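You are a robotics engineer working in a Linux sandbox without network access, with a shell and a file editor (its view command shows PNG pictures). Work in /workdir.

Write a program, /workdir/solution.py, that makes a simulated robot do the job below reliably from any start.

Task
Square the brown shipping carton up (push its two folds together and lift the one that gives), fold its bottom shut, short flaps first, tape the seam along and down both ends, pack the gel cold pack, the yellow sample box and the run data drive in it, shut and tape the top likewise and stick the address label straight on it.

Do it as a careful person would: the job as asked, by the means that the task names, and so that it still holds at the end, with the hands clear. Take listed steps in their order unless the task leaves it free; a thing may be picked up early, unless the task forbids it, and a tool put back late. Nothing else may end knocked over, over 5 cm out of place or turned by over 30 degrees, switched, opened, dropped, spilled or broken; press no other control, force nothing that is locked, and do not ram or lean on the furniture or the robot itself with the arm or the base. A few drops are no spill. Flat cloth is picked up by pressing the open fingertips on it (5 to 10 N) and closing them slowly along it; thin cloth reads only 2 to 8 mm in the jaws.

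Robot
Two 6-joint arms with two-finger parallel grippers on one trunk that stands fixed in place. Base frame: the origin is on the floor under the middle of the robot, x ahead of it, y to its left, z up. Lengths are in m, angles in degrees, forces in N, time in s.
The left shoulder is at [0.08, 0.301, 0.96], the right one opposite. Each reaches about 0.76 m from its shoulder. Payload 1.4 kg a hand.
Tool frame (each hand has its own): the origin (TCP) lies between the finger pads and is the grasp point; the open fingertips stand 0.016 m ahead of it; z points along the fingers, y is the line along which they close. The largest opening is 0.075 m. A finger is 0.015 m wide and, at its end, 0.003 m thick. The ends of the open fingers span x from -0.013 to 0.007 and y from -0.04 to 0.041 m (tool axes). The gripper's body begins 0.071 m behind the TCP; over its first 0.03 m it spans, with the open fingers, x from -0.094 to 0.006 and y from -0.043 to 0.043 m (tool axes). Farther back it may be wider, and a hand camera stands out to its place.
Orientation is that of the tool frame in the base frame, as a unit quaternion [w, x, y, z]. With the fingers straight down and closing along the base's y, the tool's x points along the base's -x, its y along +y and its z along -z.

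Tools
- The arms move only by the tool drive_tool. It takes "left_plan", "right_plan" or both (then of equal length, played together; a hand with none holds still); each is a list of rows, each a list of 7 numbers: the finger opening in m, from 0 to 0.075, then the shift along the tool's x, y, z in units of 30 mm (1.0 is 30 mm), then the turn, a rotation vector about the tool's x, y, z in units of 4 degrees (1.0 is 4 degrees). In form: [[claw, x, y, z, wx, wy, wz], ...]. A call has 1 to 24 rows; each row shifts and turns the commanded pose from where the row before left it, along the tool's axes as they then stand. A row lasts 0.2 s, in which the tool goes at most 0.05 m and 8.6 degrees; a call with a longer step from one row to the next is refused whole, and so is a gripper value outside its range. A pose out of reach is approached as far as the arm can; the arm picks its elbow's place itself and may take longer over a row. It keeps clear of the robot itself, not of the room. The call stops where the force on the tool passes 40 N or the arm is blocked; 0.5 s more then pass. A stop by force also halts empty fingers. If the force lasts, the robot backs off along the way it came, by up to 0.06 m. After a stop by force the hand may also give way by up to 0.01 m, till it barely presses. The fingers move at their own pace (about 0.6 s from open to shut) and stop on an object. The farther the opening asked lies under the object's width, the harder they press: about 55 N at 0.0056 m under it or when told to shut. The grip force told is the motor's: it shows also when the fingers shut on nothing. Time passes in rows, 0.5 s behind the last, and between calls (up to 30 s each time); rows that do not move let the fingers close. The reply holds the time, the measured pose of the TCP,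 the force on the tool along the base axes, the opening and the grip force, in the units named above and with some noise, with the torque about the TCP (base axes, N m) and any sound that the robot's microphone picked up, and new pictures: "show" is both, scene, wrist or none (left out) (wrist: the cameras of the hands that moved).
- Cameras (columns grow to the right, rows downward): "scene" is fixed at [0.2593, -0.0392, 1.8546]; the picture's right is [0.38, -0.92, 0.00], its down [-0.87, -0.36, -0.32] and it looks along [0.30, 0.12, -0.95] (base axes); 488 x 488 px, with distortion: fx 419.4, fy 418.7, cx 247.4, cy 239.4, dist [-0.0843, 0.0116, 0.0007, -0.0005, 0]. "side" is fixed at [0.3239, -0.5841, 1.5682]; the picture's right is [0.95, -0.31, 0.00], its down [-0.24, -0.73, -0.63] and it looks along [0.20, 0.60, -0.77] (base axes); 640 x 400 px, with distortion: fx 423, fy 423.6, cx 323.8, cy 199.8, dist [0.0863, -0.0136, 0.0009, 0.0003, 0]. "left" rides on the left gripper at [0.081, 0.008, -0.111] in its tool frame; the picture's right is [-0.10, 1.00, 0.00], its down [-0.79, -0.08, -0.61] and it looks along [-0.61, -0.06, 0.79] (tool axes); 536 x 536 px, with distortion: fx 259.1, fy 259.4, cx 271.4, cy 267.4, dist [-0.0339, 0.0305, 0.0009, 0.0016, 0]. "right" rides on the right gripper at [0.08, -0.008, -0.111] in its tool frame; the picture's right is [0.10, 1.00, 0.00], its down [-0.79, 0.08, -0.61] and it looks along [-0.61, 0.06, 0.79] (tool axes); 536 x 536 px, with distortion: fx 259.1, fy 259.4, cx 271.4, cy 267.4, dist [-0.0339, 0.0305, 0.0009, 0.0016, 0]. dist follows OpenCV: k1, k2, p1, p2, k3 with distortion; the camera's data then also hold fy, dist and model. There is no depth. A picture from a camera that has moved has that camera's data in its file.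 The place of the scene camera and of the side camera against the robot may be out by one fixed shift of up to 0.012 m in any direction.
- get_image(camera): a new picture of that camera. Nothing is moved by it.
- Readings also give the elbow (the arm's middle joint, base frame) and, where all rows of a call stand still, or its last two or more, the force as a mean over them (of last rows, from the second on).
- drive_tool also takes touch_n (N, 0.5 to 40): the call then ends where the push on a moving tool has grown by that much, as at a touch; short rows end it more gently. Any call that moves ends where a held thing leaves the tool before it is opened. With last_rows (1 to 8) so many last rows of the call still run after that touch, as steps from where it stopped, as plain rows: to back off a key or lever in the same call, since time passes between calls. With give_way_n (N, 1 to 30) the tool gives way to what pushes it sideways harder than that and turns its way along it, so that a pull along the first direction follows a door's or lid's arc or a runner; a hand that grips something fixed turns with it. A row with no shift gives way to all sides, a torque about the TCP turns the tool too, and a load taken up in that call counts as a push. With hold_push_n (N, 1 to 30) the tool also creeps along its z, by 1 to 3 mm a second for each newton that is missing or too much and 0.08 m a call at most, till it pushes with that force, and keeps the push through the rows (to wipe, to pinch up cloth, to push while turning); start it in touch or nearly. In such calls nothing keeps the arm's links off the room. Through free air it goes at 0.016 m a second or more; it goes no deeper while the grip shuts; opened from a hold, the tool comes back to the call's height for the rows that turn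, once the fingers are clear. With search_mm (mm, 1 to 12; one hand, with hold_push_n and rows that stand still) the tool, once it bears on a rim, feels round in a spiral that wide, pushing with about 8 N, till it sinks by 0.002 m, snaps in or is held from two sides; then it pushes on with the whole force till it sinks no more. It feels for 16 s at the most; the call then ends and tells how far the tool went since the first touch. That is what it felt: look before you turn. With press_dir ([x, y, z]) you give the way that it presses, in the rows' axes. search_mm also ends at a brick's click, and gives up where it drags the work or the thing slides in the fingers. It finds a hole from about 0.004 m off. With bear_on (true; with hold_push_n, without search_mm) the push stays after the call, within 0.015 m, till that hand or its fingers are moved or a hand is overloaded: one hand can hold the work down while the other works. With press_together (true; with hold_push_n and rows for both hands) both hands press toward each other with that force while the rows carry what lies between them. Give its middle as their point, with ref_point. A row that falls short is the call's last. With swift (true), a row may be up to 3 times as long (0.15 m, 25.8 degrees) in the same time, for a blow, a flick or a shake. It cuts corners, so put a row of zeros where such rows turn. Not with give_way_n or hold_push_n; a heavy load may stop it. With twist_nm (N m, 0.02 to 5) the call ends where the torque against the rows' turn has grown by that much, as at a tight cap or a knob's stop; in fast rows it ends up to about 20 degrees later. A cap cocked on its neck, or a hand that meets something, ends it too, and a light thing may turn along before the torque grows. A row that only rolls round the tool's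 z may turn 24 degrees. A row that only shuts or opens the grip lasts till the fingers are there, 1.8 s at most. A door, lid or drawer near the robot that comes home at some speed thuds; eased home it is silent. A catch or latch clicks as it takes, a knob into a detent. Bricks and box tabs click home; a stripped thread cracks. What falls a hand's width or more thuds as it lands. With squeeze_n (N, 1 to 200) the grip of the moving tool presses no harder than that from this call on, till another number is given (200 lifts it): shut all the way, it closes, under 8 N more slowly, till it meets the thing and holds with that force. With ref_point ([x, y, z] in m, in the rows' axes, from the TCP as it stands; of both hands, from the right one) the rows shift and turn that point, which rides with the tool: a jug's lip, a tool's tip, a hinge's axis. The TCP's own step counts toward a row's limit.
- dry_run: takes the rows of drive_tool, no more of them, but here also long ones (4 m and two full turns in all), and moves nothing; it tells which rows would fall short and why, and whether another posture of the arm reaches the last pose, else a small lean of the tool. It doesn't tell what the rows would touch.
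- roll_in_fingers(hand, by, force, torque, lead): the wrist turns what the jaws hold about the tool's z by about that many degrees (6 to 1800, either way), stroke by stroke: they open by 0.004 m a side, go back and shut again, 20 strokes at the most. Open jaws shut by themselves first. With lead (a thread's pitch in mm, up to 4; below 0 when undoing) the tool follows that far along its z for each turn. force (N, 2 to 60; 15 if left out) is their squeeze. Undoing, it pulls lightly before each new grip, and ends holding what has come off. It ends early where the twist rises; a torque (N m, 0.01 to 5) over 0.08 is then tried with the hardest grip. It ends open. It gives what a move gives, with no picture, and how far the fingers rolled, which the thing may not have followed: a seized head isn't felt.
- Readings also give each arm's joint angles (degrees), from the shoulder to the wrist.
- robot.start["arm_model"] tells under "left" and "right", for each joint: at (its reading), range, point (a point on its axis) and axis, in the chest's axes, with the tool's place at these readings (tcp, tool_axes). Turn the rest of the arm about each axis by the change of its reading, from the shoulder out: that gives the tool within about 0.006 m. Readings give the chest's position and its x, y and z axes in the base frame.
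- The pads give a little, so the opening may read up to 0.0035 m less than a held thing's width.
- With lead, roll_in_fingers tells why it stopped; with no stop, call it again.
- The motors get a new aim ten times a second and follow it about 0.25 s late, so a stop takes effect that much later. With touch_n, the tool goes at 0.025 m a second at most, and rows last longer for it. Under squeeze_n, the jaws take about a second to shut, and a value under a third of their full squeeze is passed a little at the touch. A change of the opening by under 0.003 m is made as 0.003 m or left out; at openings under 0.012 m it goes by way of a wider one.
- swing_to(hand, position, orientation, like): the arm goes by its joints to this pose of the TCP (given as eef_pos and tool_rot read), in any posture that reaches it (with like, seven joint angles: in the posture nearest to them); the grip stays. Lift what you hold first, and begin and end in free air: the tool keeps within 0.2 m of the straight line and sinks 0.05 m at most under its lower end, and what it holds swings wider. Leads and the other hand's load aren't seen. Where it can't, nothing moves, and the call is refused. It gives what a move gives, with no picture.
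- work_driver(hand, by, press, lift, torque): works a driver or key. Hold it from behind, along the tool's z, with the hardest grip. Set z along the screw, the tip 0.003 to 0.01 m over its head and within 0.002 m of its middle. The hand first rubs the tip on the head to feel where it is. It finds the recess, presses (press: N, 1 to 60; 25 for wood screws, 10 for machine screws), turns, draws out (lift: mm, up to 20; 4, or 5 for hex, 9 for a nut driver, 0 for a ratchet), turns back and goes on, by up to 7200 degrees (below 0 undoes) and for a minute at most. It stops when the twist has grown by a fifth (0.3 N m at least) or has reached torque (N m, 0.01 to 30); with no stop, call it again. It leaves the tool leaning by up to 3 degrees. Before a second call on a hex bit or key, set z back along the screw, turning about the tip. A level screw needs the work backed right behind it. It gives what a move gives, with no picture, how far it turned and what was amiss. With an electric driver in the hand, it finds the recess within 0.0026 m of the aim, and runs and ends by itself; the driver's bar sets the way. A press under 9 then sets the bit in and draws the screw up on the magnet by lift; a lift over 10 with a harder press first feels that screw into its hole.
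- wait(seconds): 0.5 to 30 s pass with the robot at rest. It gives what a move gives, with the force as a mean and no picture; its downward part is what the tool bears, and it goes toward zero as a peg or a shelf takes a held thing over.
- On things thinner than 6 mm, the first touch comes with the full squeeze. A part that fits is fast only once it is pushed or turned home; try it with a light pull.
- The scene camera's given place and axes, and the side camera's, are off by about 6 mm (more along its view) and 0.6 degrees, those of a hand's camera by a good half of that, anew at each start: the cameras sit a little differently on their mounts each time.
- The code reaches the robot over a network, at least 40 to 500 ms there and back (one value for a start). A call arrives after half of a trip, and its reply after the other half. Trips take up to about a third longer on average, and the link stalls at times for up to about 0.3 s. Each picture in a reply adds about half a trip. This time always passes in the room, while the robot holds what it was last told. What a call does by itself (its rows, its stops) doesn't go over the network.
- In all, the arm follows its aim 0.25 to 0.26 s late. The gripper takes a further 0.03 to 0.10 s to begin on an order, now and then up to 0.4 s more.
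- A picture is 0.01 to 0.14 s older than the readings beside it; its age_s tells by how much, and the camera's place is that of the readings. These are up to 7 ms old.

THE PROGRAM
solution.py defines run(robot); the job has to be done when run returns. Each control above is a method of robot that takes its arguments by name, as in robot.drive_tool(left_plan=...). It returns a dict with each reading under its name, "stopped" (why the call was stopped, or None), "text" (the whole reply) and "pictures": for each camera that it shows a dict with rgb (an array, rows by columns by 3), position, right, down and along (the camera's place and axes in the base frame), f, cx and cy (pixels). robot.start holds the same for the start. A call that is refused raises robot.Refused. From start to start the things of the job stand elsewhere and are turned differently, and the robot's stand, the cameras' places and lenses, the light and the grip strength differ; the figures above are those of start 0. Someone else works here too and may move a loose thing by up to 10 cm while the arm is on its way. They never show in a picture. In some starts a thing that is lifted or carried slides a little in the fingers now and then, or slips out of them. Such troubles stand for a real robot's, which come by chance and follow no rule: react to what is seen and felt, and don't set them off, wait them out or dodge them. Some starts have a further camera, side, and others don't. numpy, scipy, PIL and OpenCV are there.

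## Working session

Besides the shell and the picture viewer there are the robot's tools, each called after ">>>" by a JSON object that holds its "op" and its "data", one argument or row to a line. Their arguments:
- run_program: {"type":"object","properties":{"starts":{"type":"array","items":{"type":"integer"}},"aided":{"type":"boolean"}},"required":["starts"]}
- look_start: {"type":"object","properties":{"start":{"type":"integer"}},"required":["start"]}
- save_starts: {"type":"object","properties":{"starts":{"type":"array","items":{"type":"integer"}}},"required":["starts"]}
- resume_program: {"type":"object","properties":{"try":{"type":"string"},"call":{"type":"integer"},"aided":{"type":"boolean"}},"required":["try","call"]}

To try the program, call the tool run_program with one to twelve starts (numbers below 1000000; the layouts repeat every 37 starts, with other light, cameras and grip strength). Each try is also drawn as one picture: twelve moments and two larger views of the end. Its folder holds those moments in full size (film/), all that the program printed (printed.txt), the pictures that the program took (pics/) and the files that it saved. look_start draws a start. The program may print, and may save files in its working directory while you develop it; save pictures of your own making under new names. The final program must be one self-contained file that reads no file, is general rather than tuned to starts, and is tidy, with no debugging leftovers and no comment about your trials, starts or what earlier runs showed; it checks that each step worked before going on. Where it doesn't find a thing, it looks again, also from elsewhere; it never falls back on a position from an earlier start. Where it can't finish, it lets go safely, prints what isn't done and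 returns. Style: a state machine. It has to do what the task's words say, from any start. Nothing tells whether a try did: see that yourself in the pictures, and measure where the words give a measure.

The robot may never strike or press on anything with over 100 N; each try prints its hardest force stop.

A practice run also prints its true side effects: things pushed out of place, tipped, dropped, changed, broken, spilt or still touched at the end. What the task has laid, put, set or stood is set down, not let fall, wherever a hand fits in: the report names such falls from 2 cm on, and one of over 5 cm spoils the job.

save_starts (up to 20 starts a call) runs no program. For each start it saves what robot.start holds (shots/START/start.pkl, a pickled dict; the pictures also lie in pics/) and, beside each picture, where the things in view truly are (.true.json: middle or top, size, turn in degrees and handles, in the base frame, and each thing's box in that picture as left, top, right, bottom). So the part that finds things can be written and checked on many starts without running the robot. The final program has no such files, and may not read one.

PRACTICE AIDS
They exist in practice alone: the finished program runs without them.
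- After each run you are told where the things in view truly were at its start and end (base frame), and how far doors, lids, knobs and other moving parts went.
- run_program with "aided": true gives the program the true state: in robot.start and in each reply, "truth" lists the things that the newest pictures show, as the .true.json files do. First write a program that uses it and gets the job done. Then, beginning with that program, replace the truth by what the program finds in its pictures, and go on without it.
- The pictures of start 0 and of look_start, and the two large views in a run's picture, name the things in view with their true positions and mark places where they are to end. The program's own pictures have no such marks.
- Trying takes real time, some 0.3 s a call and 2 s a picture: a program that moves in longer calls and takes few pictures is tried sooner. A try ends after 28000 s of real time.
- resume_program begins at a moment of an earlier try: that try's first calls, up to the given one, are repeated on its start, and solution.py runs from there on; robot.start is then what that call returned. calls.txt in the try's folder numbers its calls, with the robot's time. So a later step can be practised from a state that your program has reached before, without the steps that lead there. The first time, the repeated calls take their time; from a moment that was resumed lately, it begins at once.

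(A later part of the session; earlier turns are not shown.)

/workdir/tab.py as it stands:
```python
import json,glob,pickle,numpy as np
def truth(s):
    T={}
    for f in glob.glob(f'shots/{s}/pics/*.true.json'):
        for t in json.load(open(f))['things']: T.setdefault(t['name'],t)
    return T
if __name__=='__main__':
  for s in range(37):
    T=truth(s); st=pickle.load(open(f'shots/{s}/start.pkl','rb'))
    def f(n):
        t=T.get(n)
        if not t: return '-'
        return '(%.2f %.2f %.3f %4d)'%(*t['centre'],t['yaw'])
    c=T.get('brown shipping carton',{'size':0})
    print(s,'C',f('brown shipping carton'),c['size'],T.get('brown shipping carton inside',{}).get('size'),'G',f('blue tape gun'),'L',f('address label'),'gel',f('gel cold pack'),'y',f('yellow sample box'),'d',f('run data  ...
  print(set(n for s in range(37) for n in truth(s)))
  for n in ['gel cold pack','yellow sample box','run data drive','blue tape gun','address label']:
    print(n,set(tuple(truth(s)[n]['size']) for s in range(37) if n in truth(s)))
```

```bash
cd /workdir && cat src/taper.py src/dev.py plan.py d.sh b.sh l.sh m.sh
```

```text
# In the frame of the gun's handle: balls that fill the gun, its roller, and two ways to hold it. The hand reaches
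# the gun where it lies only the natural way, and can point it down only when holding it the other way round.
GUN_BALLS = np.array([(-0.045, 0, 0, 0.022), (0, 0, 0, 0.02), (0.05, 0, 0, 0.025), (0.19, -0.008, 0, 0.032),
                      (0.228, -0.028, 0.011, 0.019), (0.228, -0.028, -0.011, 0.019)]
                     + [(0.13 + 0.025 * cos(a), 0.027 + 0.025 * sin(a), 0, 0.033) for a in range(0, 360, 72)])
ROLLER, ROLLER_RADIUS = vec(0.236, -0.033, 0), 0.012
NATURAL = pose((0.012, 0, -0.008), axes((0, 0, -1), (-1, 0, 0)))
REVERSED = pose((0.03, 0, -0.008), axes((0, 0, -1), (1, 0, 0)))


class Gun:
    """Takes the tape gun up and lays it down with the right hand."""

    LEANS = (0, 7, -7, 14, -14, 20, -20)

    def __init__(self, bench):
        self.bench, self.arms, self.room = bench, bench.arms, bench.room
        self.home = self.park = self.grasp = None

    @staticmethod
    def hold(F, grasp, lean):
        return F @ pose((0, 0, 0.034 + abs(sin(lean)) * (0.08 if lean < 0 else 0.03)), rx(lean)) @ grasp

    def ratings(self, F, grasp):
        """For each lean of the hand, how well it gets at the gun in each of these frames."""
        stacks = [[pose(z * UP) @ self.hold(F, grasp, lean) for z in (0, 0.07)] for lean in self.LEANS]
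        return np.array([rate(self.room, "right", stack, 0.05, touch=(), skip=("table", "tape gun", "tool board")) - abs(lean) / 60
                         for stack, lean in zip(stacks, self.LEANS)])

    def find_park(self):
        """A place on the tool board, far from the work, where the gun can be held both ways."""
        board = self.bench.places["tool board"]
        spots = grid(np.arange(0, 0.21, 0.012), np.arange(-0.07, 0.22, 0.012), np.r_[-110:-35:6, 50:125:6])
        shape = np.array([(x + r * cos(a), y + r * sin(a), 0) for x, y, _, r in GUN_BALLS for a in range(0, 360, 60)])
        left = (shape @ spins(2, spots[:, 2]).transpose(0, 2, 1))[..., 1].max(1) + spots[:, 1]
        spots = np.array([spot(board @ F) for F in frames(spots)])
        value = np.min([self.ratings(frames(spots), grasp).max(0) for grasp in (NATURAL, REVERSED)], 0)
        value = np.minimum(value, self.bench.floor_room(spots, shape, 0, ("tape gun", "tool board")) / 0.015)
        best = np.argmax(value - 4 * np.maximum(left - 0.2, 0))
        log('park', spots[best], value[best], left[best]) #D
        self.home, self.park = self.bench.places["tape gun"], on_table(spots[best])

    def take(self, grasp):
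        arms, F = self.arms, self.bench.sight("tape gun", "right")
        ratings = self.ratings(F[None], grasp)
        needs(ratings.max(), "take the tape gun")
        T = F @ pose((0, 0, 0.034), rx(self.LEANS[ratings.argmax()])) @ grasp
        arms.claw["right"] = 0.05
        self.bench.approach({"right": moved(T, 0.07 * UP)}, "tape gun")
        arms.settle({"right": moved(T, 0.045 * UP)})
        arms.settle({"right": T})
        arms.grip("right", 0.0, squeeze_n=200)
        log('gun width', arms.width('right')) #D
        if not self.in_hand():
            arms.grip("right", 0.05)
            arms.move({"right": moved(T, 0.07 * UP)})
            raise Again("the tape gun wasn't gripped")
        back, self.grasp = inv(grasp), grasp
        self.room.drop("tape gun")
        arms.carry("right", np.column_stack([apply(back, GUN_BALLS[:, :3]), GUN_BALLS[:, 3]]), 4.3,
                   apply(back, (0.11, 0.005, 0)), apply(back, ROLLER))
        arms.move({"right": moved(T, 0.08 * UP)}, 0.012)

    def in_hand(self):
        return 0.016 < self.arms.width("right") < 0.03

    def lay(self, F):
        arms = self.arms
        T = self.hold(F, self.grasp, self.LEANS[self.ratings(F[None], self.grasp).argmax()])
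        arms.go({"right": moved(T, 0.08 * UP)}, 0.7)
        arms.settle({"right": moved(T, 0.025 * UP)}, 0.005)
        arms.move({"right": moved(T, -0.004 * UP)}, 0.006)
        self.let_go()
        self.bench.note("tape gun", F)

    def let_go(self):
        arms, self.grasp = self.arms, None
        arms.carry("right")
        arms.trim["right"] = np.zeros(6)
        arms.relax("right")
        arms.grip("right", 0.05)
        arms.move({"right": moved(arms.at("right"), 0.07 * UP)})


class Taper:
    """Lays one strip from the right end wall over the seam and down the left one, the left hand holding the carton."""

    WALL, DOWN, PRESS = END + ROLLER_RADIUS, -0.058, 5.0
    FIRST = [(tilt, 0) for tilt in (-30, -18, -7)]
    LAST = [(60, 0), (54, 0), (54, 6), (54, 12)]
    RISE = [(-WALL - 0.015, DOWN), (-WALL, 0.014), (-0.05, 0.012)]
    FALL = [(0.12, 0.012), (WALL + 0.005, 0.014), (WALL, DOWN)]

    def __init__(self, bench, gun):
        self.bench, self.arms, self.room, self.gun = bench, bench.arms, bench.room, gun

    @staticmethod
    def gun_at(B, y, z, tilt, skew):
        """The tool pose that has the roller so far along the seam and so high over the top."""
        return B @ pose((0, y, TOP + z), ry(skew) @ rx(-tilt) @ axes((-1, 0, 0), (0, 0, -1))) @ pose(-ROLLER) @ REVERSED

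    def armed(self):
        """The room as it is with the gun in the hand."""
        room = Room()
        room.blocks = self.room.blocks
        room.drop("tape gun", "carton")
        room.load["right"] = np.column_stack([apply(inv(REVERSED), GUN_BALLS[:, :3]), GUN_BALLS[:, 3]])
        return room

    def reach(self, B, path, leans):
        """For each way to lean the gun, how well it follows a path in each of these frames of the carton."""
        return np.array([rate(self.armed(), "right", [self.gun_at(B, *point, *lean) for point in path], 0.022, skip=("table",)) - 0.05 * i
                         for i, lean in enumerate(leans)])

    def limits(self, spots):
        B = frames(spots) @ pose(self.bench.carton.HEIGHT * UP)
        return np.minimum(self.reach(B, self.RISE, self.FIRST).max(0), self.reach(B, self.FALL, self.LAST).max(0))

    def plan(self, box):
        """Rating, the gun's leans at both ends, the left hand's pose on both flaps, and its touch beside the seam."""
        room, B, box = self.armed(), box.frame, box._replace(angles=(90,) * 4)
        values, leans, guns = [], [], []
        for path, options in ((self.RISE, self.FIRST), (self.FALL, self.LAST)):
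            ratings = self.reach(B[None], path, options)
            values.append(ratings.max())
            leans.append(np.array(options[ratings.argmax()], float))
            guns.append([room.posed("right", self.gun_at(B, *point, *leans[-1]), 0.022) for point in path])
        options = grid((0.08, 0.05, 0.02), range(-15, 61, 15), (-20, 0, 20), (0, 180))
        clamps = np.array([B @ tip_at((0, y, TOP + 0.003), aim(yaw - 90, pitch, roll)) for y, pitch, yaw, roll in options])
        ratings = rate(room, "left", [pose(0.09 * UP) @ clamps, clamps, clamps], 0.07, [box.blocks()] * 3, guns[0])
        clamp = np.argmax(ratings + options[:, 0] - np.abs(options[:, 1] - 15) / 400 - np.abs(options[:, 2]) / 200)
        touches = [box.touch(vec(0.066, y, TOP), UP) for y in (-0.02, -0.08)]
        stays = [(*attitude(room, "left", [touch] * 3, clamps[clamp][:3, :3], guns[1], True), touch) for touch in touches]
        R, value, touch = max(stays, key=lambda stay: stay[1])
        return min(*values, ratings[clamp], value), leans, clamps[clamp], (touch, R)

    def tape(self):
        """Gives on which of the three faces the tape was heard to run."""
        arms, box, B = self.arms, self.bench.carton, self.bench.carton.frame
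        value, (first, last), clamp, (stay, R) = self.plan(box)
        needs(value, "tape the carton")
        along = B[:3, 1]
        arms.claw["left"] = 0.07
        self.bench.approach({"left": moved(clamp, 0.09 * UP), "right": self.gun_at(B, -self.WALL - 0.025, self.DOWN, *first)})
        self.shut(clamp)
        self.bench.note_carton(box._replace(angles=(90,) * 4))
        ran = [self.roll([(-self.WALL, z, *first) for z in (self.DOWN, -0.035, -0.012)], along)]
        self.skip([(-self.WALL - 0.004, 0.0, *first), (-self.WALL - 0.002, 0.017, *first), (-0.118, 0.017, *first)])
        ran.append(self.roll([(y, 0.012, *first) for y in (-0.118, -0.09, -0.06)], -UP))
        arms.move({"left": [clamp, moved(clamp, 0.04 * UP)]})
        arms.claw["left"] = 0.0
        arms.go({"left": stay.off(0.025).pose(R)}, 0.7)
        arms.move({"left": [stay.pose(R), stay.pressed(R, 10)]}, 0.01)
        ran[-1] &= self.roll([(-0.06 + 0.178 * t, 0.012, *(first + (last * (1, 0.5) - first) * t)) for t in np.linspace(0, 1, 7)], -UP)
        self.skip([(0.125, 0.017, *last), (self.WALL + 0.005, 0.012, *last), (self.WALL + 0.005, -0.012, *last)])
        ran.append(self.roll([(self.WALL, z, *last) for z in (-0.012, -0.035, self.DOWN)], -along))
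        self.skip([(self.WALL + 0.02, -0.04, *last), (self.WALL + 0.025, 0.06, *last)])
        arms.move({"left": [stay.pose(R), stay.off(0.04).pose(R)]}, 0.012)
        log('ran', ran) #D
        return ran

    def shut(self, clamp):
        """Press both long flaps down with the open fingers of the left hand."""
        for height in (0.07, 0.05, 0.035, 0.02, 0.005, -0.006, -0.006, -0.006):
            self.arms.follow({"left": moved(clamp, height * UP)}, 22)
            self.bench.peek(height, height < 0) #D
        if self.arms.left_over({"left": clamp})["left"][2] < -0.015:
            self.arms.move({"left": moved(clamp, 0.09 * UP)})
            raise Again("the long flaps wouldn't shut")

    def roll(self, path, way):
        """Press the roller on a face and run it along a path."""
        arms, B = self.arms, self.bench.carton.frame
        arms.heard.clear()
        for point in [path[0], *path, path[-1]]:
            arms.push({"right": self.gun_at(B, *point)}, {"right": way}, self.PRESS, self.PRESS)
            self.bench.peek('roll %s %d' % (np.round(point[:3], 3), len(arms.heard))) #D
        arms.push({"right": self.gun_at(B, *path[-1])}, {"right": way}, 0, 0)
        return any("rip" in sound for sound in arms.heard)

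    def skip(self, path):
        """Take the roller along a path without pressing."""
        stages = [self.gun_at(self.bench.carton.frame, *point) for point in path]
        self.arms.move({"right": stages}, 0.01)
        self.arms.settle({"right": stages[-1]}, 0.004, 1)
        self.bench.peek('skip %s' % np.round(path[-1], 3)) #D


import pickle, time, base64, zlib, traceback
from PIL import Image
LOG = open('log.txt', 'w'); DEV = dict(n=0, pic=0, T={}, fresh={})
def log(*a):
    print(*[np.round(x, 3).tolist() if isinstance(x, np.ndarray) else (round(float(x), 3) if isinstance(x, (float, np.floating)) else x) for x in a], file=LOG, flush=True)
_call = Arms.call
def call(s, name, **a):
    try: r = _call(s, name, **a)
    except s.robot.Refused as e: log('  >>refused', name, str(e)[:150]); raise
    DEV['n'] += 1
    for t in r.get('truth', []): k = t['name'].replace('brown shipping carton ', ''); DEV['T'][k] = t; DEV['fresh'][k] = DEV['n']
    extra = [l for l in r['text'].split('\n') if not l.startswith(('time', 'left_', 'right_', 'chest', 'stops so')) and 'allow a turn' not in l and l != 'heard: rip']
    if extra and name != 'get_image': log('  >>#%d' % DEV['n'], [e[:200] for e in extra])
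    for c, p in (r.get('pictures') or {}).items():
        DEV['pic'] += 1; f = 'p%03d_%s' % (DEV['pic'], c); Image.fromarray(p['rgb']).save(f + '.png', compress_level=1)
        pickle.dump(dict({k: v for k, v in p.items() if k != 'rgb'}, r={k: v for k, v in s.reply.items() if k not in ('pictures', 'arm_model')}, T=DEV['T'], fresh=DEV['fresh'], n=DEV['n'], state=DEV.get('state'), faults=FAULTS, mount=DEV['job'].bench.eyes.mount, load=s.room.load), open(f + '.pkl', 'wb'))
    return r
Arms.call = call
def true_spot(n):
    T = DEV['T']; k = {'flat carton': 'brown shipping carton', 'tape gun': 'blue tape gun', 'leaflet': 'carton leaflet'}.get(n, n)
    if k not in T or DEV['fresh'][k] < DEV['n'] - 4: return None
    t = T[k]
    if n == 'tape gun': return vec(*t['handles'][0][:2], heading(np.array(t['centre']) - t['handles'][0]) - 10.5)
    x = vec(*t['centre'][:2], t['yaw'] + (0 if n in SIZES else 90))
    return spot(on_table(x) @ pose((-0.091, 0, 0))) if n == 'leaflet' else x
def told(s, n, F):
    x, score, doubt, share = find.last; t = true_spot(n); e = None if t is None else vec(*(x - t)[:2] * 1000, wrap(x[2] - t[2], 180)).round()
    log('!! find' if F is None or (e is not None and np.abs(e).max() > 7) else 'find', n, 'p%d' % DEV['pic'], x, 'err', e, round(float(score), 2), round(float(share), 2), F is not None)
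Bench.told = told

def true_carton():
    """(description, frame of the wall centre with x toward the top flaps)"""
    T = DEV['T']; f = lambda n: round(T[n]['now']) if n in T and DEV['fresh'][n] > DEV['n'] - 5 else None
    if 'back wall' not in T: return []
    c = T['brown shipping carton']; i = T.get('inside'); o = ['wall', f('back wall') and 180 - f('back wall')]
    if c['centre'][2] < 0.76: o = ['front', vec(*c['centre'][:2], wrap(c['yaw'] + 90, 180))] + o
    elif i: o = ['in', vec(*i['top'], wrap(i['yaw'] + 90 - 30, 180) + 30), 'tilt', c.get('tilt')] + o
    for e in ('bottom', 'top'):
        a = [f('%s %s flap' % (n, e)) for n in ('left', 'right', 'front', 'back')]
        if any(a): o += [e[0], a]
    return o
def told_carton(s, c, share): log('SEE', 'p%d' % DEV['pic'], type(c).__name__, c.spot, np.round(c.angles), round(float(share), 2), '|', *true_carton())
def peek(s, tag, picture=True):
    a, B = s.arms, s.carton.frame
    if not DEV.get('peek') or DEV['state'] not in DEV['peek']: return
    if picture: a.call('get_image', camera=s.eyes.fixed[-1])
    log('  ', tag, *[x for k in SIDES for x in (k[0], (apply(inv(B), a.point(k)) * 1000).round(), (B[:3, :3].T @ a.spring(k)[0]).round())], *(['p%d' % DEV['pic']] + true_carton() if picture else []))
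Bench.told_carton, Bench.peek = told_carton, peek
def parts(job): return dict(job=job, bench=job.bench, arms=job.arms, room=job.bench.room, eyes=job.bench.eyes, **{k: v for k, v in vars(job).items() if k in ('gun', 'packer', 'labeller', 'taper')})
def plain(v): return not (hasattr(v, '__dict__') and not isinstance(v, (dict, tuple)))
def snapshot(job):
    d = {n: {k: (('@', type(v).__name__, tuple(v)) if isinstance(v, Carton) else v) for k, v in vars(o).items() if plain(v) and k not in ('reply', 'robot')} for n, o in parts(job).items()}
    return pickle.dumps((d, FAULTS, {k: v for k, v in DEV.items() if k in ('n', 'pic', 'T', 'fresh', 'state')}))
def restore(job, data):
    d, faults, dev = pickle.loads(data); FAULTS.update(faults); DEV.update(dev)
    for n, o in parts(job).items():
        for k, v in d.get(n, {}).items(): setattr(o, k, globals()[v[1]](*v[2]) if isinstance(v, tuple) and len(v) == 3 and isinstance(v[0], str) else v)
    return dev['state']
def dev_run(robot, saved=None, stop=(), peek=(), first=None):
    DEV['job'] = job = Job(robot); state = 'survey'; t0 = time.time()
    if saved: state = restore(job, zlib.decompress(base64.b64decode(saved)))
    state = first or state; DEV['peek'] = peek
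    try:
        while state != 'done':
            DEV['state'] = state; open('s%04d_%s.pk' % (DEV['n'], state), 'wb').write(snapshot(job))
            log('STATE', state, '#%d' % DEV['n'], 'sim', round(job.arms.reply['time']), 'real', round(time.time() - t0), 'cpu', round(time.process_time()))
            if state in stop: break
            state = job.step(state)
    except Exception: log('!! END', traceback.format_exc()[-500:])
    log('END', state, '#%d' % DEV['n'], 'real', round(time.time() - t0))
"""offline: all plans for a layout"""
exec(open('/workdir/lib.py').read())
import sys,time
from multiprocessing import Pool
L=pickle.load(open('/workdir/layouts.pkl','rb')); L[22]['leaflet']=vec(.565,.21,8); L[33]['leaflet']=vec(.625,.13,0); L[34]['leaflet']=vec(.62,.1,4)
def setup(i):
    class R: start=start(0)
    job=Job(R); b=job.bench; b.room.drop('unseen'); l=L[i]
    for n in l:
        if n!='flat carton': b.note(n,on_table(l[n]))
    b.note('tool board',b.places['address label']); b.note('goods board',b.places['yellow sample box']); b.brink=on_table((l['address label'][0]-.18,0,0)); b.note_carton(Tube(np.array(l['flat carton']),(2,)))
    return job
def one(i):
    global log
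    o=[]; job=setup(i); b=job.bench; t0=time.time(); f=lambda x:'%.2f %.2f %d'%tuple(x)
    def log(*a):
        if a[0] in('station','park'): o.append('%s(%s)=%.1f'%(a[0][0],f(a[1]),a[2]))
        if a[0]=='flat to': o.append('F(%s)=%.1f'%(f(a[2]-a[1]),a[3]))
    def convey(grips,goal,push,lift=0,land=0): o.append('%s%.1f'%('S' if abs(grips['left'][1][1])>.5 else 'L' if abs(grips['left'][1][0])>.5 else 'D',job.mover.plan(grips,goal,lift,land)[0]))
    def fold(w,e): b.note_carton(job.folder.folded(b.carton,w,e*.585)); o.append('|'); return e
    job.mover.convey=convey; b.see_carton=lambda *g:b.carton; job.folder.fold=fold
    job.squarer.make_room(); b.note_carton(job.squarer.opened(b.carton.spot)._replace(angles=(90,))); job.stand_up(); job.short_flaps(); job.long_flaps()
    o.append('g%.1f'%job.gun.ratings(b.places['tape gun'][None],NATURAL).max()); job.gun.find_park(); b.note('tape gun',job.gun.park); b.note_carton(b.carton._replace(angles=(90,)*4))
    job.turn_over(); job.short_flaps(); job.long_flaps()
    return '%d '%i+' '.join(o).replace('0.','.').replace('1.0','1')+' %ds'%(time.time()-t0)
if __name__=='__main__':
    with Pool(2) as p:
        for r in p.imap(one,[int(a) for a in sys.argv[1:]] or range(37)): print(r,flush=True)
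#!/bin/bash
# d.sh [-r RUN@CALL] "python kwargs for dev_run"
cd /workdir; S=None
if [ "$1" = -r ]; then S=$(python3 -c "
import glob,zlib,base64;r,n='$2'.split('@');print(repr(base64.b64encode(zlib.compress(open(sorted(glob.glob('runs/%s*/s%04d_*.pk'%(r,int(n))),key=__import__('os').path.getmtime)[-1],'rb').read())).decode()))"); shift 2; fi
printf '\ndef run(robot): dev_run(robot, %s, %s)\n' "$S" "$1" > /tmp/run.py; ./b.sh $2 /tmp/run.py
#!/bin/sh
# b.sh [extra files]: dev build with logging
cd /workdir/src; cat $(cat order) dev.py > ../solution.py; cd ..; [ $# -gt 0 ] && cat "$@" >> solution.py; python3 -m py_compile solution.py
#!/bin/bash
# l.sh RUN [grep pattern]
cd /workdir; for d in runs/${1}*; do echo "== $d"; grep -E "${2:-.}" $d/log.txt | sed 's/\.0,/,/g; s/\.0\]/]/g; s/, / /g; s/-0 /0 /g; s/None/-/g; s/\([ [-]\)0\./\1./g' | cut -c1-${W:-200}; done
#!/bin/bash
# m.sh run cols scale ids...   (ids: numbers of my own pictures, or a camera name for all of it)
cd /workdir; d=$(ls -d runs/$1*); c=$2; s=$3; shift 3; f=""
for i in "$@"; do if [[ $i =~ ^[0-9]+$ ]]; then f="$f $(ls $d/p$(printf %03d $i)_*.png)"; else f="$f $(ls $d/p[0-9]*_$i.png)"; fi; done
python3 mont.py v/a.png $c $s $f
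```

```bash
cd /workdir && cat src/see.py src/things.py src/eyes.py lib.py
```

```text
def on_table(x):
    return pose((x[0], x[1], TABLE), rz(x[2]))


def frames(spots):
    return poses(spots * (1, 1, 0) + TABLE * UP, spins(2, spots[:, 2]))


def spot(T):
    return vec(T[0, 3], T[1, 3], heading(T[:3, 0]))


def showing(views, colour, points):
    """For each point, how much of a colour the pictures show there, and how many of them show the point."""
    total = count = 0
    for view in views:
        uv, seen = view.project(points)
        total, count = total + seen * view.like(colour)[view.index(uv)], count + seen
    return (total + 0.1) / (count + 0.3), count


def search(views, marks, centre, span, grain):
    """The spot on the table within a span round a centre where a thing's marks best meet their colours."""
    random, grain = np.random.default_rng(0), vec(grain[0], *grain)
    X = centre + span * random.uniform(-1, 1, (int(np.prod(2 * np.asarray(span) / grain + 1)) + 100, 3))
    for shrink in (0.7, 0.5, 0.3, 0.15, 0.07, 0):
        R, places = spins(2, X[:, 2]).transpose(0, 2, 1), X[:, None] * (1, 1, 0) + TABLE * UP
        shares = [showing(views, colour, points @ R + places)[0].mean(1) for colour, points in marks]
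        score = np.exp(np.log(shares).mean(0))
        best = X[np.argsort(-score)[:30]]
        X = np.vstack([best, np.repeat(best, 12, 0) + random.normal(0, shrink, (360, 3)) * np.minimum(grain, span)])
    return best[0], score.max()


def outline(polygons, count=8):
    """Samples along the sides of polygons: for each the point, one a little along and one a little inside."""
    sides = (np.roll(polygons, -1, 1) - polygons)[:, :, None]
    count = max(1, 4 * count // polygons.shape[1])
    p = polygons[:, :, None] + sides * ((np.arange(count) + 0.5) / count)[:, None]
    return np.stack([p, p + 0.01 * sides, p + 0.01 * (polygons.mean(1)[:, None, None] - p)], 3).reshape(-1, 3, 3)


def find_edges(view, T, colour, polygons, reach):
    """Where a colour ends near the silhouette of polygons: which samples, their pixels, normals and weights."""
    uv, seen = view.project(outline(polygons), T)
    normal = (uv[:, 1] - uv[:, 0])[:, ::-1] * (1, -1)
    normal *= -np.sign(((uv[:, 2] - uv[:, 0]) * normal).sum(1, keepdims=True))
    normal /= np.linalg.norm(normal, axis=1, keepdims=True) + 1e-9
    which = np.flatnonzero(seen[:, 0] & ~view.cover(polygons, T)[view.index(uv[:, 0] + 2.2 * normal)])
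    uv, normal, t = uv[which, 0], normal[which], np.arange(-reach - 3, reach + 4)
    if not len(which):
        return which, uv, normal, np.zeros(0)
    grid = (uv[:, None] + normal[:, None] * t[:, None]).astype(np.float32)
    strip = cv2.remap(view.rgb, grid[..., 0], grid[..., 1], cv2.INTER_LINEAR, borderMode=cv2.BORDER_REPLICATE)
    like, slope = likeness(strip, colour), np.linalg.norm(np.gradient(strip.astype(float), axis=1), axis=2)
    contrast = np.maximum((like[:, :-6] + like[:, 1:-5]) / 2 - np.minimum(like[:, 5:-1], like[:, 6:]), 0)
    score = contrast * slope[:, 3:-3] * np.exp(-0.7 * (t[3:-3] / reach) ** 2) * view.clear[view.index(grid[:, 6:])]
    rows, best = np.arange(len(uv)), score.argmax(1)
    before, peak, after = (slope[rows, best + k] for k in (2, 3, 4))
    shift = best - reach + np.clip((after - before) / (2 * np.maximum(2 * peak - before - after, 1e-3)), -1, 1)
    weight = (contrast[rows, best] > 0.25) * np.clip(score[rows, best] / 8 - 0.2, 0, 1)
    return which, uv + normal * shift[:, None], normal, weight


def fit_edges(scene, x, spread, reaches):
    """Bend unknowns, each within about its spread, till silhouettes lie on the pictures' edges.

    scene(x) lists (view, its pose, colour, polygons). Gives the unknowns, the doubt left in each, and the share of
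    the visible silhouettes that lies on an edge.
    """
    middle, spread = np.array(x, float), np.asarray(spread, float)
    x = middle.copy()

    def misses(x):
        return np.concatenate([((view.project(outline(polygons)[which, 0], T)[0] - pixels) * normal).sum(1)
                               for (view, T, _, polygons), (which, pixels, normal, _) in zip(scene(x), found)])

    for reach in reaches:
        found = [find_edges(*entry, reach) for entry in scene(x)]
        weight, miss = np.concatenate([edges[3] for edges in found]), misses(x)
        J = np.column_stack([misses(x + d) - miss for d in np.diag(spread * 1e-3)]) * 1e3
        step, scale = np.zeros(len(x)), max(1.0, reach / 5)
        for _ in range(6):
            w = weight / (scale ** 2 + (miss + J @ step) ** 2) / 3
            step = np.linalg.solve(J.T * w @ J + np.eye(len(x)), (middle - x) / spread - J.T * w @ miss)
        x, miss = x + step * spread, miss + J @ step
    doubt = np.sqrt(np.diag(np.linalg.inv(J.T * w @ J + np.eye(len(x))))) * spread
    return x, doubt, ((weight > 0) & (np.abs(miss) < 2.5)).sum() / max(len(miss), 1)


def find(views, thing, centre, span):
    """The frame on the table of a thing that lies within a span round a spot, or None."""
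    x, score = search(views, thing.marks, centre, span, thing.grain)
    x, doubt, share = fit_edges(lambda x: [(view, view.T, colour, apply(on_table(x), polygons))
                                           for view in views for colour, polygons in thing.parts],
                                x, (0.01, 0.01, 6), (9, 8, 5, 4, 3))
    find.last = x, score, doubt, share #D
    return on_table(x) if score > thing.least and share > 0.3 else None


def find_brink(views):
    """The frame of the table's front edge: the line on its top that shows as an edge in all the pictures."""
    X = np.array([(x, 0, yaw) for x in np.arange(0.14, 0.44, 0.004) for yaw in np.arange(-12, 12.1, 0.75)])
    pairs = np.array([[(x, y, 0) for y in np.arange(-0.5, 0.5, 0.025)] for x in (-0.006, 0.006)])
    points = np.array([apply(on_table(x), pairs) for x in X])
    total, count = 0, 100
    for view in views:
        uv, seen = view.project(points)
        grey = np.log(cv2.GaussianBlur(view.rgb.mean(2), (0, 0), 1) + 15)[view.index(uv)]
        seen = (seen & (view.like("card")[view.index(uv)] < 0.3)).all(1)
        total, count = total + (seen * np.minimum(np.abs(grey[:, 0] - grey[:, 1]), 0.4)).sum(1), count + seen.sum(1)
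    find_brink.last = (total / count).max(), np.median(total / count) #D
    return on_table(X[np.argmax(total / count)])


# What a thing looks like in its frame on the table: points with their colours, polygons whose silhouette is the
# border of a colour, how finely (m, degrees) it has to be searched for, and the least score that counts as found.
Thing = namedtuple("Thing", "marks parts grain least")


def rectangle(x0, x1, y0, y1, z):
    return np.array([[(x0, y0, z), (x1, y0, z), (x1, y1, z), (x0, y1, z)]])


def plate(length, width, z):
    return rectangle(-length / 2, length / 2, -width / 2, width / 2, z)


def disc(x, y, z, radius):
    return np.array([[(x + radius * cos(a), y + radius * sin(a), z) for a in range(0, 360, 18)]])


def prism(top, foot):
    """The upright faces under a polygon."""
    a, b = top[0], np.roll(top[0], -1, 0)
    return np.stack([a, b, b * (1, 1, 0) + foot * UP, a * (1, 1, 0) + foot * UP], 1)


def solid(top, foot):
    return np.concatenate([top, prism(top, foot)])


def around(polygons, count=4):
    return outline(polygons, count)[:, 0]


def flat_carton():
    """The frame is that of the front wall, which lies underneath; the left wall and the back wall lie on top."""
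    panels = np.concatenate([rectangle(-0.051, 0.051, -0.291, -0.05, 0), rectangle(-0.051, 0.051, -0.05, 0.121, 0),
                             rectangle(-0.1372, 0.1372, -0.2876, -0.0527, 0), rectangle(-0.1335, 0.1335, -0.0472, 0.1173, 0)])
    panels[..., 2] = 0.0137 - 0.035 * np.maximum(panels[..., 1] + 0.05, 0)
    marks = [("lit card", around(rectangle(-0.12, 0.12, -0.275, 0.105, 0.012), 8)),
             ("lit card", around(rectangle(-0.06, 0.06, -0.2, 0.03, 0.012))),
             ("plain", around(rectangle(-0.16, 0.16, -0.31, 0.14, 0.005), 8))]
    return Thing(marks, [("lit card", panels)], (0.03, 12), 0.6)


def labelled_block(colour, length, width, height):
    top = BOARD + height
    marks = [(colour, around(plate(length - 0.014, width - 0.01, top))), ("white", around(plate(0.62 * length, 0.028, top), 3)),
             ("grey", around(plate(length + 0.04, width + 0.025, BOARD), 3))]
    parts = [("white", plate(0.71 * length, 0.0375, top + 0.001)), (colour, solid(plate(length - 0.004, width - 0.002, top), BOARD))]
    return Thing(marks, parts, (0.012, 20), 0.5)


def tape_gun():
    """The frame lies under the middle of the handle, with x toward the nose."""
    hub, handle = disc(0.13, 0.027, 0.0595, 0.0375), rectangle(-0.059, 0.069, -0.01, 0.01, 0.0505)
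    marks = [("blue", around(disc(0.13, 0.027, 0.059, 0.027))), ("orange", around(disc(0.13, 0.027, 0.058, 0.046))),
             ("blue", around(rectangle(-0.05, 0.06, -0.004, 0.004, 0.05)))]
    return Thing(marks, [("blue", hub), ("blue", solid(handle, 0.019))], (0.015, 12), 0.5)


def label_on_feeder():
    marks = [("white", around(rectangle(0.012, 0.05, -0.032, 0.032, LABEL_HEIGHT))),
             ("white", around(plate(0.107, 0.069, LABEL_HEIGHT))),
             ("blue", around(rectangle(-0.009, 0.001, -0.028, 0.028, LABEL_HEIGHT))),
             ("dark", around(rectangle(-0.015, 0.07, -0.048, 0.048, LABEL_HEIGHT))[:12])]
    return Thing(marks, [("white", plate(0.114, 0.076, LABEL_HEIGHT))], (0.01, 15), 0.45)


def leaflet():
    """The frame lies at the middle of the foot of the printed face, which leans back along x."""
    def face(inset):
        height = np.array([inset, 0.265 - inset, 0.265 - inset, inset])
        return np.column_stack([height * LEAN, vec(-1, -1, 1, 1) * (0.21 - inset), height])[None]

    marks = [("paper", around(face(0.008), 6)), ("dark", around(rectangle(-0.02, -0.008, -0.23, 0.23, 0), 6))]
    return Thing(marks, [("paper", face(0))], (0.015, 6), 0.5)


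BOARD, LABEL_HEIGHT, LEAN = 0.005, 0.081, 0.54
SIZES = {"gel cold pack": vec(0.115, 0.056, 0.024), "yellow sample box": vec(0.085, 0.056, 0.04),
         "run data drive": vec(0.11, 0.054, 0.018)}
THINGS = {name: labelled_block(colour, *SIZES[name]) for name, colour in zip(SIZES, ("blue", "yellow", "dark"))}
THINGS.update({"flat carton": flat_carton(), "tape gun": tape_gun(), "address label": label_on_feeder(), "leaflet": leaflet()})

# Blocks (middle, size) that fill each thing, in its frame.
BULK = {name: [((0, 0, BOARD + size[2] / 2), size)] for name, size in SIZES.items()}
BULK["tool board"] = [((0.055, 0.075, 0), (0.34, 0.29, 2 * BOARD))]
BULK["goods board"] = [((0, 0, 0), (0.18, 0.28, 2 * BOARD))]
BULK["tape gun"] = [((0.005, 0, 0.034), (0.13, 0.024, 0.035)), ((0.13, 0.027, 0.034), (0.1, 0.1, 0.058)),
                    ((0.21, -0.02, 0.034), (0.08, 0.05, 0.058))]
BULK["address label"] = [((0.026, 0, 0.042), (0.12, 0.12, 0.078)), ((0, 0, LABEL_HEIGHT), (0.114, 0.076, 0.002))]
BULK["leaflet"] = [((0.1 + 0.012 * i, 0, 0.022 + 0.044 * i), (0.19 - 0.024 * i, 0.42, 0.044)) for i in range(6)]


def base_per_zero(side):
    """The arms read true with their fingers straight down, so errors of the joints' zeros come with one of the base."""
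    places = [(vec(0.06, 0.3 * SIGN[side], z) + rz(a) @ vec(r, 0, 0), aim(a, 0))
              for a in (-40, 0, 40) for r in (0.25, 0.35, 0.45) for z in (0.78, 0.92)]
    Q = ik_rows(side, np.array([pose(p, R) for p, R in places]), AS_READ)[0]
    tips = np.array([arm_points(side, Q, 1e-4 * row)[4][:, :3, 3].ravel() for row in np.eye(13, 12)])
    J = (tips[:12] - tips[12]).T
    return -np.linalg.lstsq(J[:, :6], J[:, 6:], rcond=None)[0]


class Eyes:
    """Takes pictures, each with the true place of its camera and with the arms masked out."""

    def __init__(self, arms):
        self.arms, start = arms, arms.robot.start
        self.fixed = [name for name in start["pictures"] if name not in SIDES]
        self.mount = {name: np.zeros(6) for name in [*self.fixed, *SIDES]}

    def look(self, *names):
        arms, views = self.arms, []
        for name in names:
            joints = arms.joints(name) if name in SIDES else None
            view = Camera(arms.call("get_image", camera=name)["pictures"][name], name, joints)
            view.T = view.place(self.mount[name])
            for side in SIDES:
                centres, radii = arms.balls(side)
                view.hide(centres[0], radii + (0.001 if side == name else 0.006))
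            views.append(view)
        return views

    def overview(self, *hands):
        return self.look(*self.fixed, *hands)

    def viewpoints(self, side, point, distances, other):
        """Tool poses from which a hand's camera looks down on a point, and the ways in which it looks."""
        ways = ATTITUDES @ vec(-sin(19), 0, cos(19))
        R, ways = ATTITUDES[ways[:, 2] < -0.3], ways[ways[:, 2] < -0.3]
        T = poses(point - ways * np.resize(distances, len(R))[:, None] - R @ hand_balls(0)[-2, :3], R)
        good = rate(self.arms.room, side, [T], 0.075, others=[other], touch=()) > 0.95
        return T[good], ways[good]

    def lookout(self, side, point, distance, swerve, dip, other):
        """A tool pose that shows a point from the arm's own side, or from so many degrees round it."""
        wanted = rz(heading(point - vec(0.06, 0.3 * SIGN[side], 0)) + swerve) @ vec(cos(dip), 0, -sin(dip))
        T, ways = self.viewpoints(side, point, distance, other)
        if not len(T):
            return self.arms.at(side)
        return T[np.argmax(ways @ wanted - np.abs(ik_rows(side, T)[0][:, 5]) / 600)]

    def tour(self, side, point, count):
        """Pictures of a point from postures that differ as much as may be."""
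        T, ways = self.viewpoints(side, point, np.linspace(0.32, 0.42, 7), self.arms.balls(other_side(side)))
        T = T[ways[:, 2] < -0.6]
        Q = ik_rows(side, np.concatenate([self.arms.at(side)[None], T]))[0] * vec(1.5, 1.5, 1, 1, 1, 0.6)
        chosen, views, last = [0], [], 0
        for _ in range(count):
            chosen.append(np.linalg.norm(Q[:, None] - Q[chosen], axis=2).min(1).argmax())
        for _ in range(count):
            chosen.remove(last)
            last = min(chosen, key=lambda i: np.abs(Q[i] - Q[last]).max())
            self.arms.go({side: T[last - 1]})
            views += self.look(side)
        return views

    def calibrate(self, views, carton):
        """Learn the faults of the arms and the seats of all cameras from pictures of the flat carton."""
        names, (colour, panels), coupling = list(self.mount), THINGS["flat carton"].parts[0], both(base_per_zero)
        spread = [0.015, 0.015, 1.5] + [0.002, 0.002, 0.002, 0.3, 0.3, 0.2, 0.5, 0.8, 0.6, 2.5, 1.5, 1.5] * 2
        for name in names:
            spread += [0.003, 0.003, 0.006, 0.35, 0.35, 0.35] if name in SIDES else [0.008, 0.008, 0.012, 0.5, 0.5, 0.5]

        def unpack(x):
            faults = {side: v + np.r_[coupling[side] @ v[6:], np.zeros(6)] for side, v in zip(SIDES, x[3:27].reshape(2, 12))}
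            return faults, dict(zip(names, x[27:].reshape(-1, 6)))

        def scene(x):
            (faults, mount), polygons = unpack(x), apply(on_table(x), panels)
            return [(view, view.place(mount[view.name], faults.get(view.name)), colour, polygons) for view in views]

        x, _, share = fit_edges(scene, np.r_[spot(carton), np.zeros(len(spread) - 3)], spread, (45, 30, 16, 8, 4, 4))
        if share > 0.78:
            faults, self.mount = unpack(x)
            FAULTS.update(faults)
            for view in views:
                view.T = view.place(self.mount[view.name])
        self.last = x, share; log('calibration', share, x[:3], *FAULTS.values()) #D
        return share > 0.78
import os
def log(*a): pass
for f in open('/workdir/src/order').read().split(): exec(compile(open('/workdir/src/'+f).read(),f,'exec'))
import pickle,glob,json
np.set_printoptions(precision=3,suppress=True,linewidth=200)
def pk(run,i): return pickle.load(open(glob.glob(f'/workdir/runs/{run}*/p{int(i):03d}_*.pkl')[0],'rb'))
from tab import truth
def start(s): return pickle.load(open(f'/workdir/shots/{s}/start.pkl','rb'))
def grid_img(ims,cols,name='a'):
    h=max(i.shape[0] for i in ims); w=max(i.shape[1] for i in ims)
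    ims=[cv2.copyMakeBorder(np.ascontiguousarray(i),0,h-i.shape[0]+1,0,w-i.shape[1]+1,0) for i in ims]
    while len(ims)%cols: ims.append(ims[0]*0)
    cv2.imwrite(f'/workdir/v/{name}.png',np.vstack([np.hstack(ims[i:i+cols]) for i in range(0,len(ims),cols)])[...,::-1])
def tag(im,t): im=np.ascontiguousarray(im); cv2.putText(im,str(t),(3,14),0,.5,(255,255,0),1); return im
def cam(run,i):
    d=pk(run,i); f=glob.glob(f'/workdir/runs/{run}*/p{int(i):03d}_*.png')[0]; d['rgb']=cv2.imread(f)[...,::-1].copy(); return Camera(d),d
def cuboid(T,size):
    P=apply(T,np.array([(x,y,z) for x in(-.5,.5) for y in(-.5,.5) for z in(-.5,.5)])*size)
    return [(P[i],P[j]) for i in range(8) for j in range(i) if bin(i^j).count('1')==1]
def draw(im,c,segs,col=(255,0,0),k=1,T=None):
    for a,b in segs:
        uv,ok=c.project(np.linspace(a,b,8),T)
        for i in range(7):
            if ok[i] and ok[i+1]: cv2.line(im,tuple((((uv[i]+.5)*k-.5)*16).astype(int)),tuple((((uv[i+1]+.5)*k-.5)*16).astype(int)),col,1,cv2.LINE_AA,4)
    return im
def flat_frame(T):
    g=lambda n:T.get('brown shipping carton '+n,T.get(n))
    c=np.array(T['brown shipping carton']['centre']); w=g('back wall')
    yaw=heading(c-w['pivot'])-90 if w else T['brown shipping carton']['yaw']+90
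    return pose(vec(*c[:2],0.74),rz(yaw))
def gun_frame(T):
    t=T['blue tape gun']; return pose(t['handles'][0], rz(heading(np.array(t['centre']) - t['handles'][0]) - 10.5))
def sample(c,P,image=None):
    uv,seen=c.project(P); uv=uv.astype(np.float32); return cv2.remap(c.rgb if image is None else image,uv[...,0],uv[...,1],cv2.INTER_LINEAR),seen
def start_views(s,names=('scene','side'),room=Room()):
    st=start(s); V=[]
    for n in names:
        c=Camera(st['pictures'][n],n)
        for k in SIDES:
            b=room.balls(k,ik(k,read_pose(st,k),AS_READ)[0],.075); c.hide(b[0][0],b[1]+.004)
        V.append(c)
    return V
def polys(im,c,P,col=(255,0,0),k=1,T=None): return draw(im,c,[(p[i-1],p[i]) for p in P for i in range(len(p))],col,k,T)
def true_spot(T,n):
    if n=='flat carton': return spot(flat_frame(T)) if 'brown shipping carton' in T else None
    if n=='tape gun': return spot(gun_frame(T)) if 'blue tape gun' in T else None
    if n in T: return vec(*T[n]['centre'][:2],T[n]['yaw']+90*(n=='address label'))
def run_views(run,ids=None,room=Room()):
    V=[]
    for f in sorted(glob.glob(f'/workdir/runs/{run}/p[0-9]*.pkl') or glob.glob(f'/workdir/runs/{run}_*/p[0-9]*.pkl')):
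        i=int(f.split('/')[-1][1:4]); n=f.split('_')[-1][:-4]
        if ids is not None and i not in ids: continue
        d=pickle.load(open(f,'rb')); d['rgb']=cv2.imread(f[:-3]+'png')[...,::-1].copy(); q=both(lambda k:ik(k,read_pose(d['r'],k),AS_READ)[0])
        c=Camera(d,n,q.get(n)); c.i=i; c.d=d
        if 'faults' in d: FAULTS.update(d['faults']); c.T=c.place(d['mount'][n]); room.load=d['load']
        for k in SIDES: b=room.balls(k,q[k],d['r'][k+'_grip_width']); c.hide(b[0][0],b[1]+(.001 if k==n else .006))
        V.append(c)
    return V
def bare_eyes(names=('scene','side')):
    e=Eyes.__new__(Eyes); e.fixed=list(names); e.mount={n:np.zeros(6) for n in (*names,*SIDES)}; FAULTS.update(both(lambda k:np.zeros(12))); return e
def tri(V,px):
    A=np.zeros((3,3)); b=np.zeros(3)
    for v,p in zip(V,px): d=v.rays(vec(*p)); M=np.eye(3)-np.outer(d,d); A+=M; b+=M@v.T[:3,3]
    return np.linalg.solve(A,b)
def why(room,side,T,op=0,other=None,skip=(),touch=('carton','table')):
    q,m=ik(side,T); c,r=room.balls(side,q,op); N=['tip']*2+['fin']*2+['fb']*4+['body']*4+['motor','cam','brk']+['load']*len(room.load[side])+['wrist','pitch','elbow','fore','fore','fore','up','up','up','sh']; o=[]
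    for n in room.blocks:
        if n.startswith(skip): continue
        R=Room(); R.blocks={n:room.blocks[n]}; g=(R.distance(c[0])-r)[:-1]
        if n.startswith(touch): g[:4]=1
        o.append((round(float(g.min()),3),n,N[g.argmin()]))
    o.append((round(float(apart((c[:,:-10],r[:-10]),(c[:,-3:],r[-3:]+.02))[0]),3),'own'))
    if other is not None: o.append((round(float(apart(shy((c,r)),shy(other))[0]),3),'other'))
    return q.round(),round(m),sorted(o)[:2]
```

```bash
cd /workdir && ./d.sh "stop=('long_flaps',), peek=('square','stand_up','short_flaps')" && ls old && cat old/x2.py && cat old/e21.py | head -60
```

```text
e1.py
e10.py
e11.py
e12.py
e13.py
e14.py
e15.py
e16.py
e17.py
e18.py
e2.py
e20.py
e21.py
e22.py
e23.py
e24.py
e25.py
e3.py
e4.py
e5.py
e6.py
e7.py
e8.py
e9.py
rig_v1.py
x0.py
x0_v1.py
x1.py
x1_v1.py
x2.py

TABLE = 0.74
def pick(g, name, side='left'):
    t = g.T[name]; c = np.array(t['centre']); size = t['size']; g.room.drop(name)
    opts = np.array([(p, tl, r) for p in range(-60, 61, 10) for tl in (0, 5, -5, 10, -10, 15, -15) for r in (0, 180)], float)
    R = np.array([rz(t['yaw']) @ rx(tl) @ aim(0, p, r) for p, tl, r in opts])
    low = (np.array([(x, y, 0.016) for x in (-0.013, 0.007) for y in (-0.04, 0.04)]) @ R.transpose(0, 2, 1))[..., 2].min(1)
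    P = np.tile(c, (len(R), 1)); P[:, 2] = np.maximum(c[2] + 0.004, c[2] - size[2] / 2 + 0.004 - low)
    v = rate(g.room, side, [poses(P + 0.02 * UP, R), poses(P + 0.07 * UP, R)], 0.075, None, [g.balls(other_side(side))] * 2)
    i = np.argmax(np.minimum(v, 0.4) * 3 - np.abs(opts[:, 0]) / 80 - np.abs(opts[:, 1]) / 20 + 0.02 * np.einsum('nij,ij->n', R, g.told[side][:3, :3])); T = pose(P[i], R[i]); log('pick', name, opts[i], float(v[i]))
    g.room.put(name, pose(c, rz(t['yaw'])), size); g.claw[side] = 0.075
    g.go({side: moved(T, 0.07 * UP)}); g.settle({side: moved(T, 0.05 * UP)}); g.pic(side); g.move({side: T}, step=0.012); g.room.drop(name)
    g.grip(side, 0, squeeze_n=12); g.hold(0.5); log('width', g.width(side), g.reply[side + '_finger_force'])
    I = inv(T) @ pose(c, rz(t['yaw']) @ rx(opts[i, 1]))
    g.carry(side, [(*apply(I, (x, 0, 0)), 0.03) for x in (-0.035, 0, 0.035)], 1.0); g.move({side: moved(T, 0.07 * UP)}, step=0.012); g.pic(side); log('up', g.width(side), g.T[name]['centre'], g.T[name]['tilt'], g.at(side)[:3, 3])
    return I, P[i, 2] - (c[2] - size[2] / 2)
def place(g, name, B, I, height, across, floor, side='left'):
    opts = np.array([(h, p, tl, p2, tl2) for h in (90, -90) for p in range(-15, 16, 5) for tl in range(-12, 13, 4) for p2 in range(-30, 31, 15) for tl2 in (-15, 0, 15)], float)
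    ori = lambda h, p, tl: B[:3, :3] @ rz(h) @ rx(tl) @ aim(0, p)
    end = vec(*apply(B, (across, 0, 0))[:2], TABLE + 0.007 + floor + height); top = vec(*apply(B, (across / 2, 0, 0))[:2], TABLE + 0.25)
    S = [poses(end + (top - end) * t, np.array([ori(h, p + p2 * t * t, tl + tl2 * t * t) for h, p, tl, p2, tl2 in opts])) for t in (1, 0.75, 0.5, 0.25, 0)]
    room = Room(); room.swap('carton', carton_blocks(B, legs=0)); v = rate(room, side, S, 0.066, None, [g.balls(other_side(side))] * 5, touch=())
    level = np.degrees(np.arccos(np.clip((S[-1] @ I)[:, 2, 2], -1, 1))); i = np.argmax(np.minimum(v, 0.6) - level / 60 - np.abs(opts[:, 3:]).sum(1) / 500); log('place', opts[i], float(v[i]), level[i])
    def show(tag): g.pic(side, 'scene'); t = g.T[name]; log(tag, '#%d' % g.n, apply(inv(B), t['centre']), t['tilt'], t['foot_top_z'], apply(inv(B), g.at(side)[:3, 3]), g.spring(side)[0].round(), g.width(side), apply(inv(B), g.T['inside']['top']))
    g.room.swap('carton', carton_blocks(B, legs=0)); g.go({side: S[0][i]}); g.settle({side: S[0][i]}); show('over')
    g.move({side: [s[i] for s in S[1:4]]}, step=0.015); show('in')
    g.move({side: [S[4][i], (S[4][i], -2 * UP)]}, step=0.008); show('down')
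    g.carry(side); g.move({side: g.at(side)}); g.grip(side, 0.068, squeeze_n=200); show('open')
    g.move({side: [s[i] for s in S[3::-1]]}); show('out')
def fold(g, B, K, rest, start, end, legs, limit=16):
    def bl(a):
        fl = [rest] * 4
        for k in SIDES: fl[K[k]] = a
        return carton_blocks(B, fl, legs)
    P = lambda k, a: on_flap(B, K[k], a, np.interp(a, [0, 30, 90, 130], [0.064, 0.062, 0.058, 0.05]), 0, bl(a), 0.3 * min(a, 120))
    R = g.att(both(lambda k: [P(k, start).off(0.025)] + [P(k, a) for a in np.linspace(start, min(end, 125), 3)]))
    g.room.swap('carton', bl(start)); g.claw = both(lambda k: 0.0)
    g.go(both(lambda k: P(k, start).off(0.025).pose(R[k]))); g.settle(both(lambda k: P(k, start).off(0.012).pose(R[k])))
    for a in range(start + 15, end + 1, 15):
        for i in range(3):
            e = g.push(both(lambda k: P(k, a).pose(R[k])), both(lambda k: -P(k, a).normal), 0, limit)
            g.pic('scene'); log(a, *[x for k in SIDES for x in (e[k], (B[:3, :3].T @ g.spring(k)[0]).round())], [g.T[n + (' bottom' if legs else ' top') + ' flap']['now'] for n in ('left', 'right', 'front', 'back')], apply(inv(B), g.T['inside']['top'])[:2])
            if max(e.values()) < 0.008: break
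    g.pic('side')
    g.move(both(lambda k: [P(k, a).off(0.005).pose(R[k]) for a in np.linspace(end, 0.55 * end, 4)] + [P(k, 0.55 * end).off(0.035).pose(R[k])])); g.pic('scene', 'side'); g.box('free')

def pinch(h,dip,flip): return pose((-0.047,-0.028*np.clip(h/50,-1,1),0),aim(h,90-dip,90*flip))
def run(robot):
    g = Rig(robot); g.furnish(); B = g.B(); g.room.swap('carton', carton_blocks(B, [90] * 4))
    def show(tag):
        g.pic('right', 'scene'); t = g.T['address label']; log(tag, '#%d' % g.n, t['centre'], t['yaw'], t['tilt'], t['size'], t.get('foot_top_z'), g.at('right')[:3, 3], g.width('right'), g.spring('right')[0].round())
    t = g.T['address label']; L = pose(t['centre'], rz(t['yaw'] + 90)); G = pinch(-75, 22, -1); P = L @ G; back = -unit(P[:3, 2] * vec(1, 1, 0))
    g.claw['right'] = 0.045; g.go(dict(right=moved(P, 0.05 * back))); g.settle(dict(right=moved(P, 0.04 * back))); show('pre')
    g.settle(dict(right=P)); show('in'); g.mark('pinch'); g.grip('right', 0, squeeze_n=30); g.hold(0.5); show('shut')
    for d, z in ((0.02, 0.01), (0.06, 0.02), (0.1, 0.04)):
        g.move(dict(right=moved(P, -d * L[:3, 0] + z * UP)), step=0.008); show(d)
    g.mark('held')
    for turn in (90, -90):
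        Q = B @ pose((-0.045, 0, TOP), rz(turn)) @ G
        if ik('right', Q)[1] > 0: break
    g.go(dict(right=moved(Q, (0, 0, 0.08)))); show('over'); g.pic('side')
    for z in (0.045, 0.03, 0.015, 0.008):
        g.move(dict(right=moved(Q, (0, 0, z))), step=0.008); show(z)
    g.grip('right', 0.015); show('open'); back = -unit(Q[:3, 2] * vec(1, 1, 0))
    for d in (0.015, 0.035, 0.07):
        g.move(dict(right=moved(Q, 0.014 * UP + d * back)), step=0.008); show(d)
    g.pic('side'); g.box()
```

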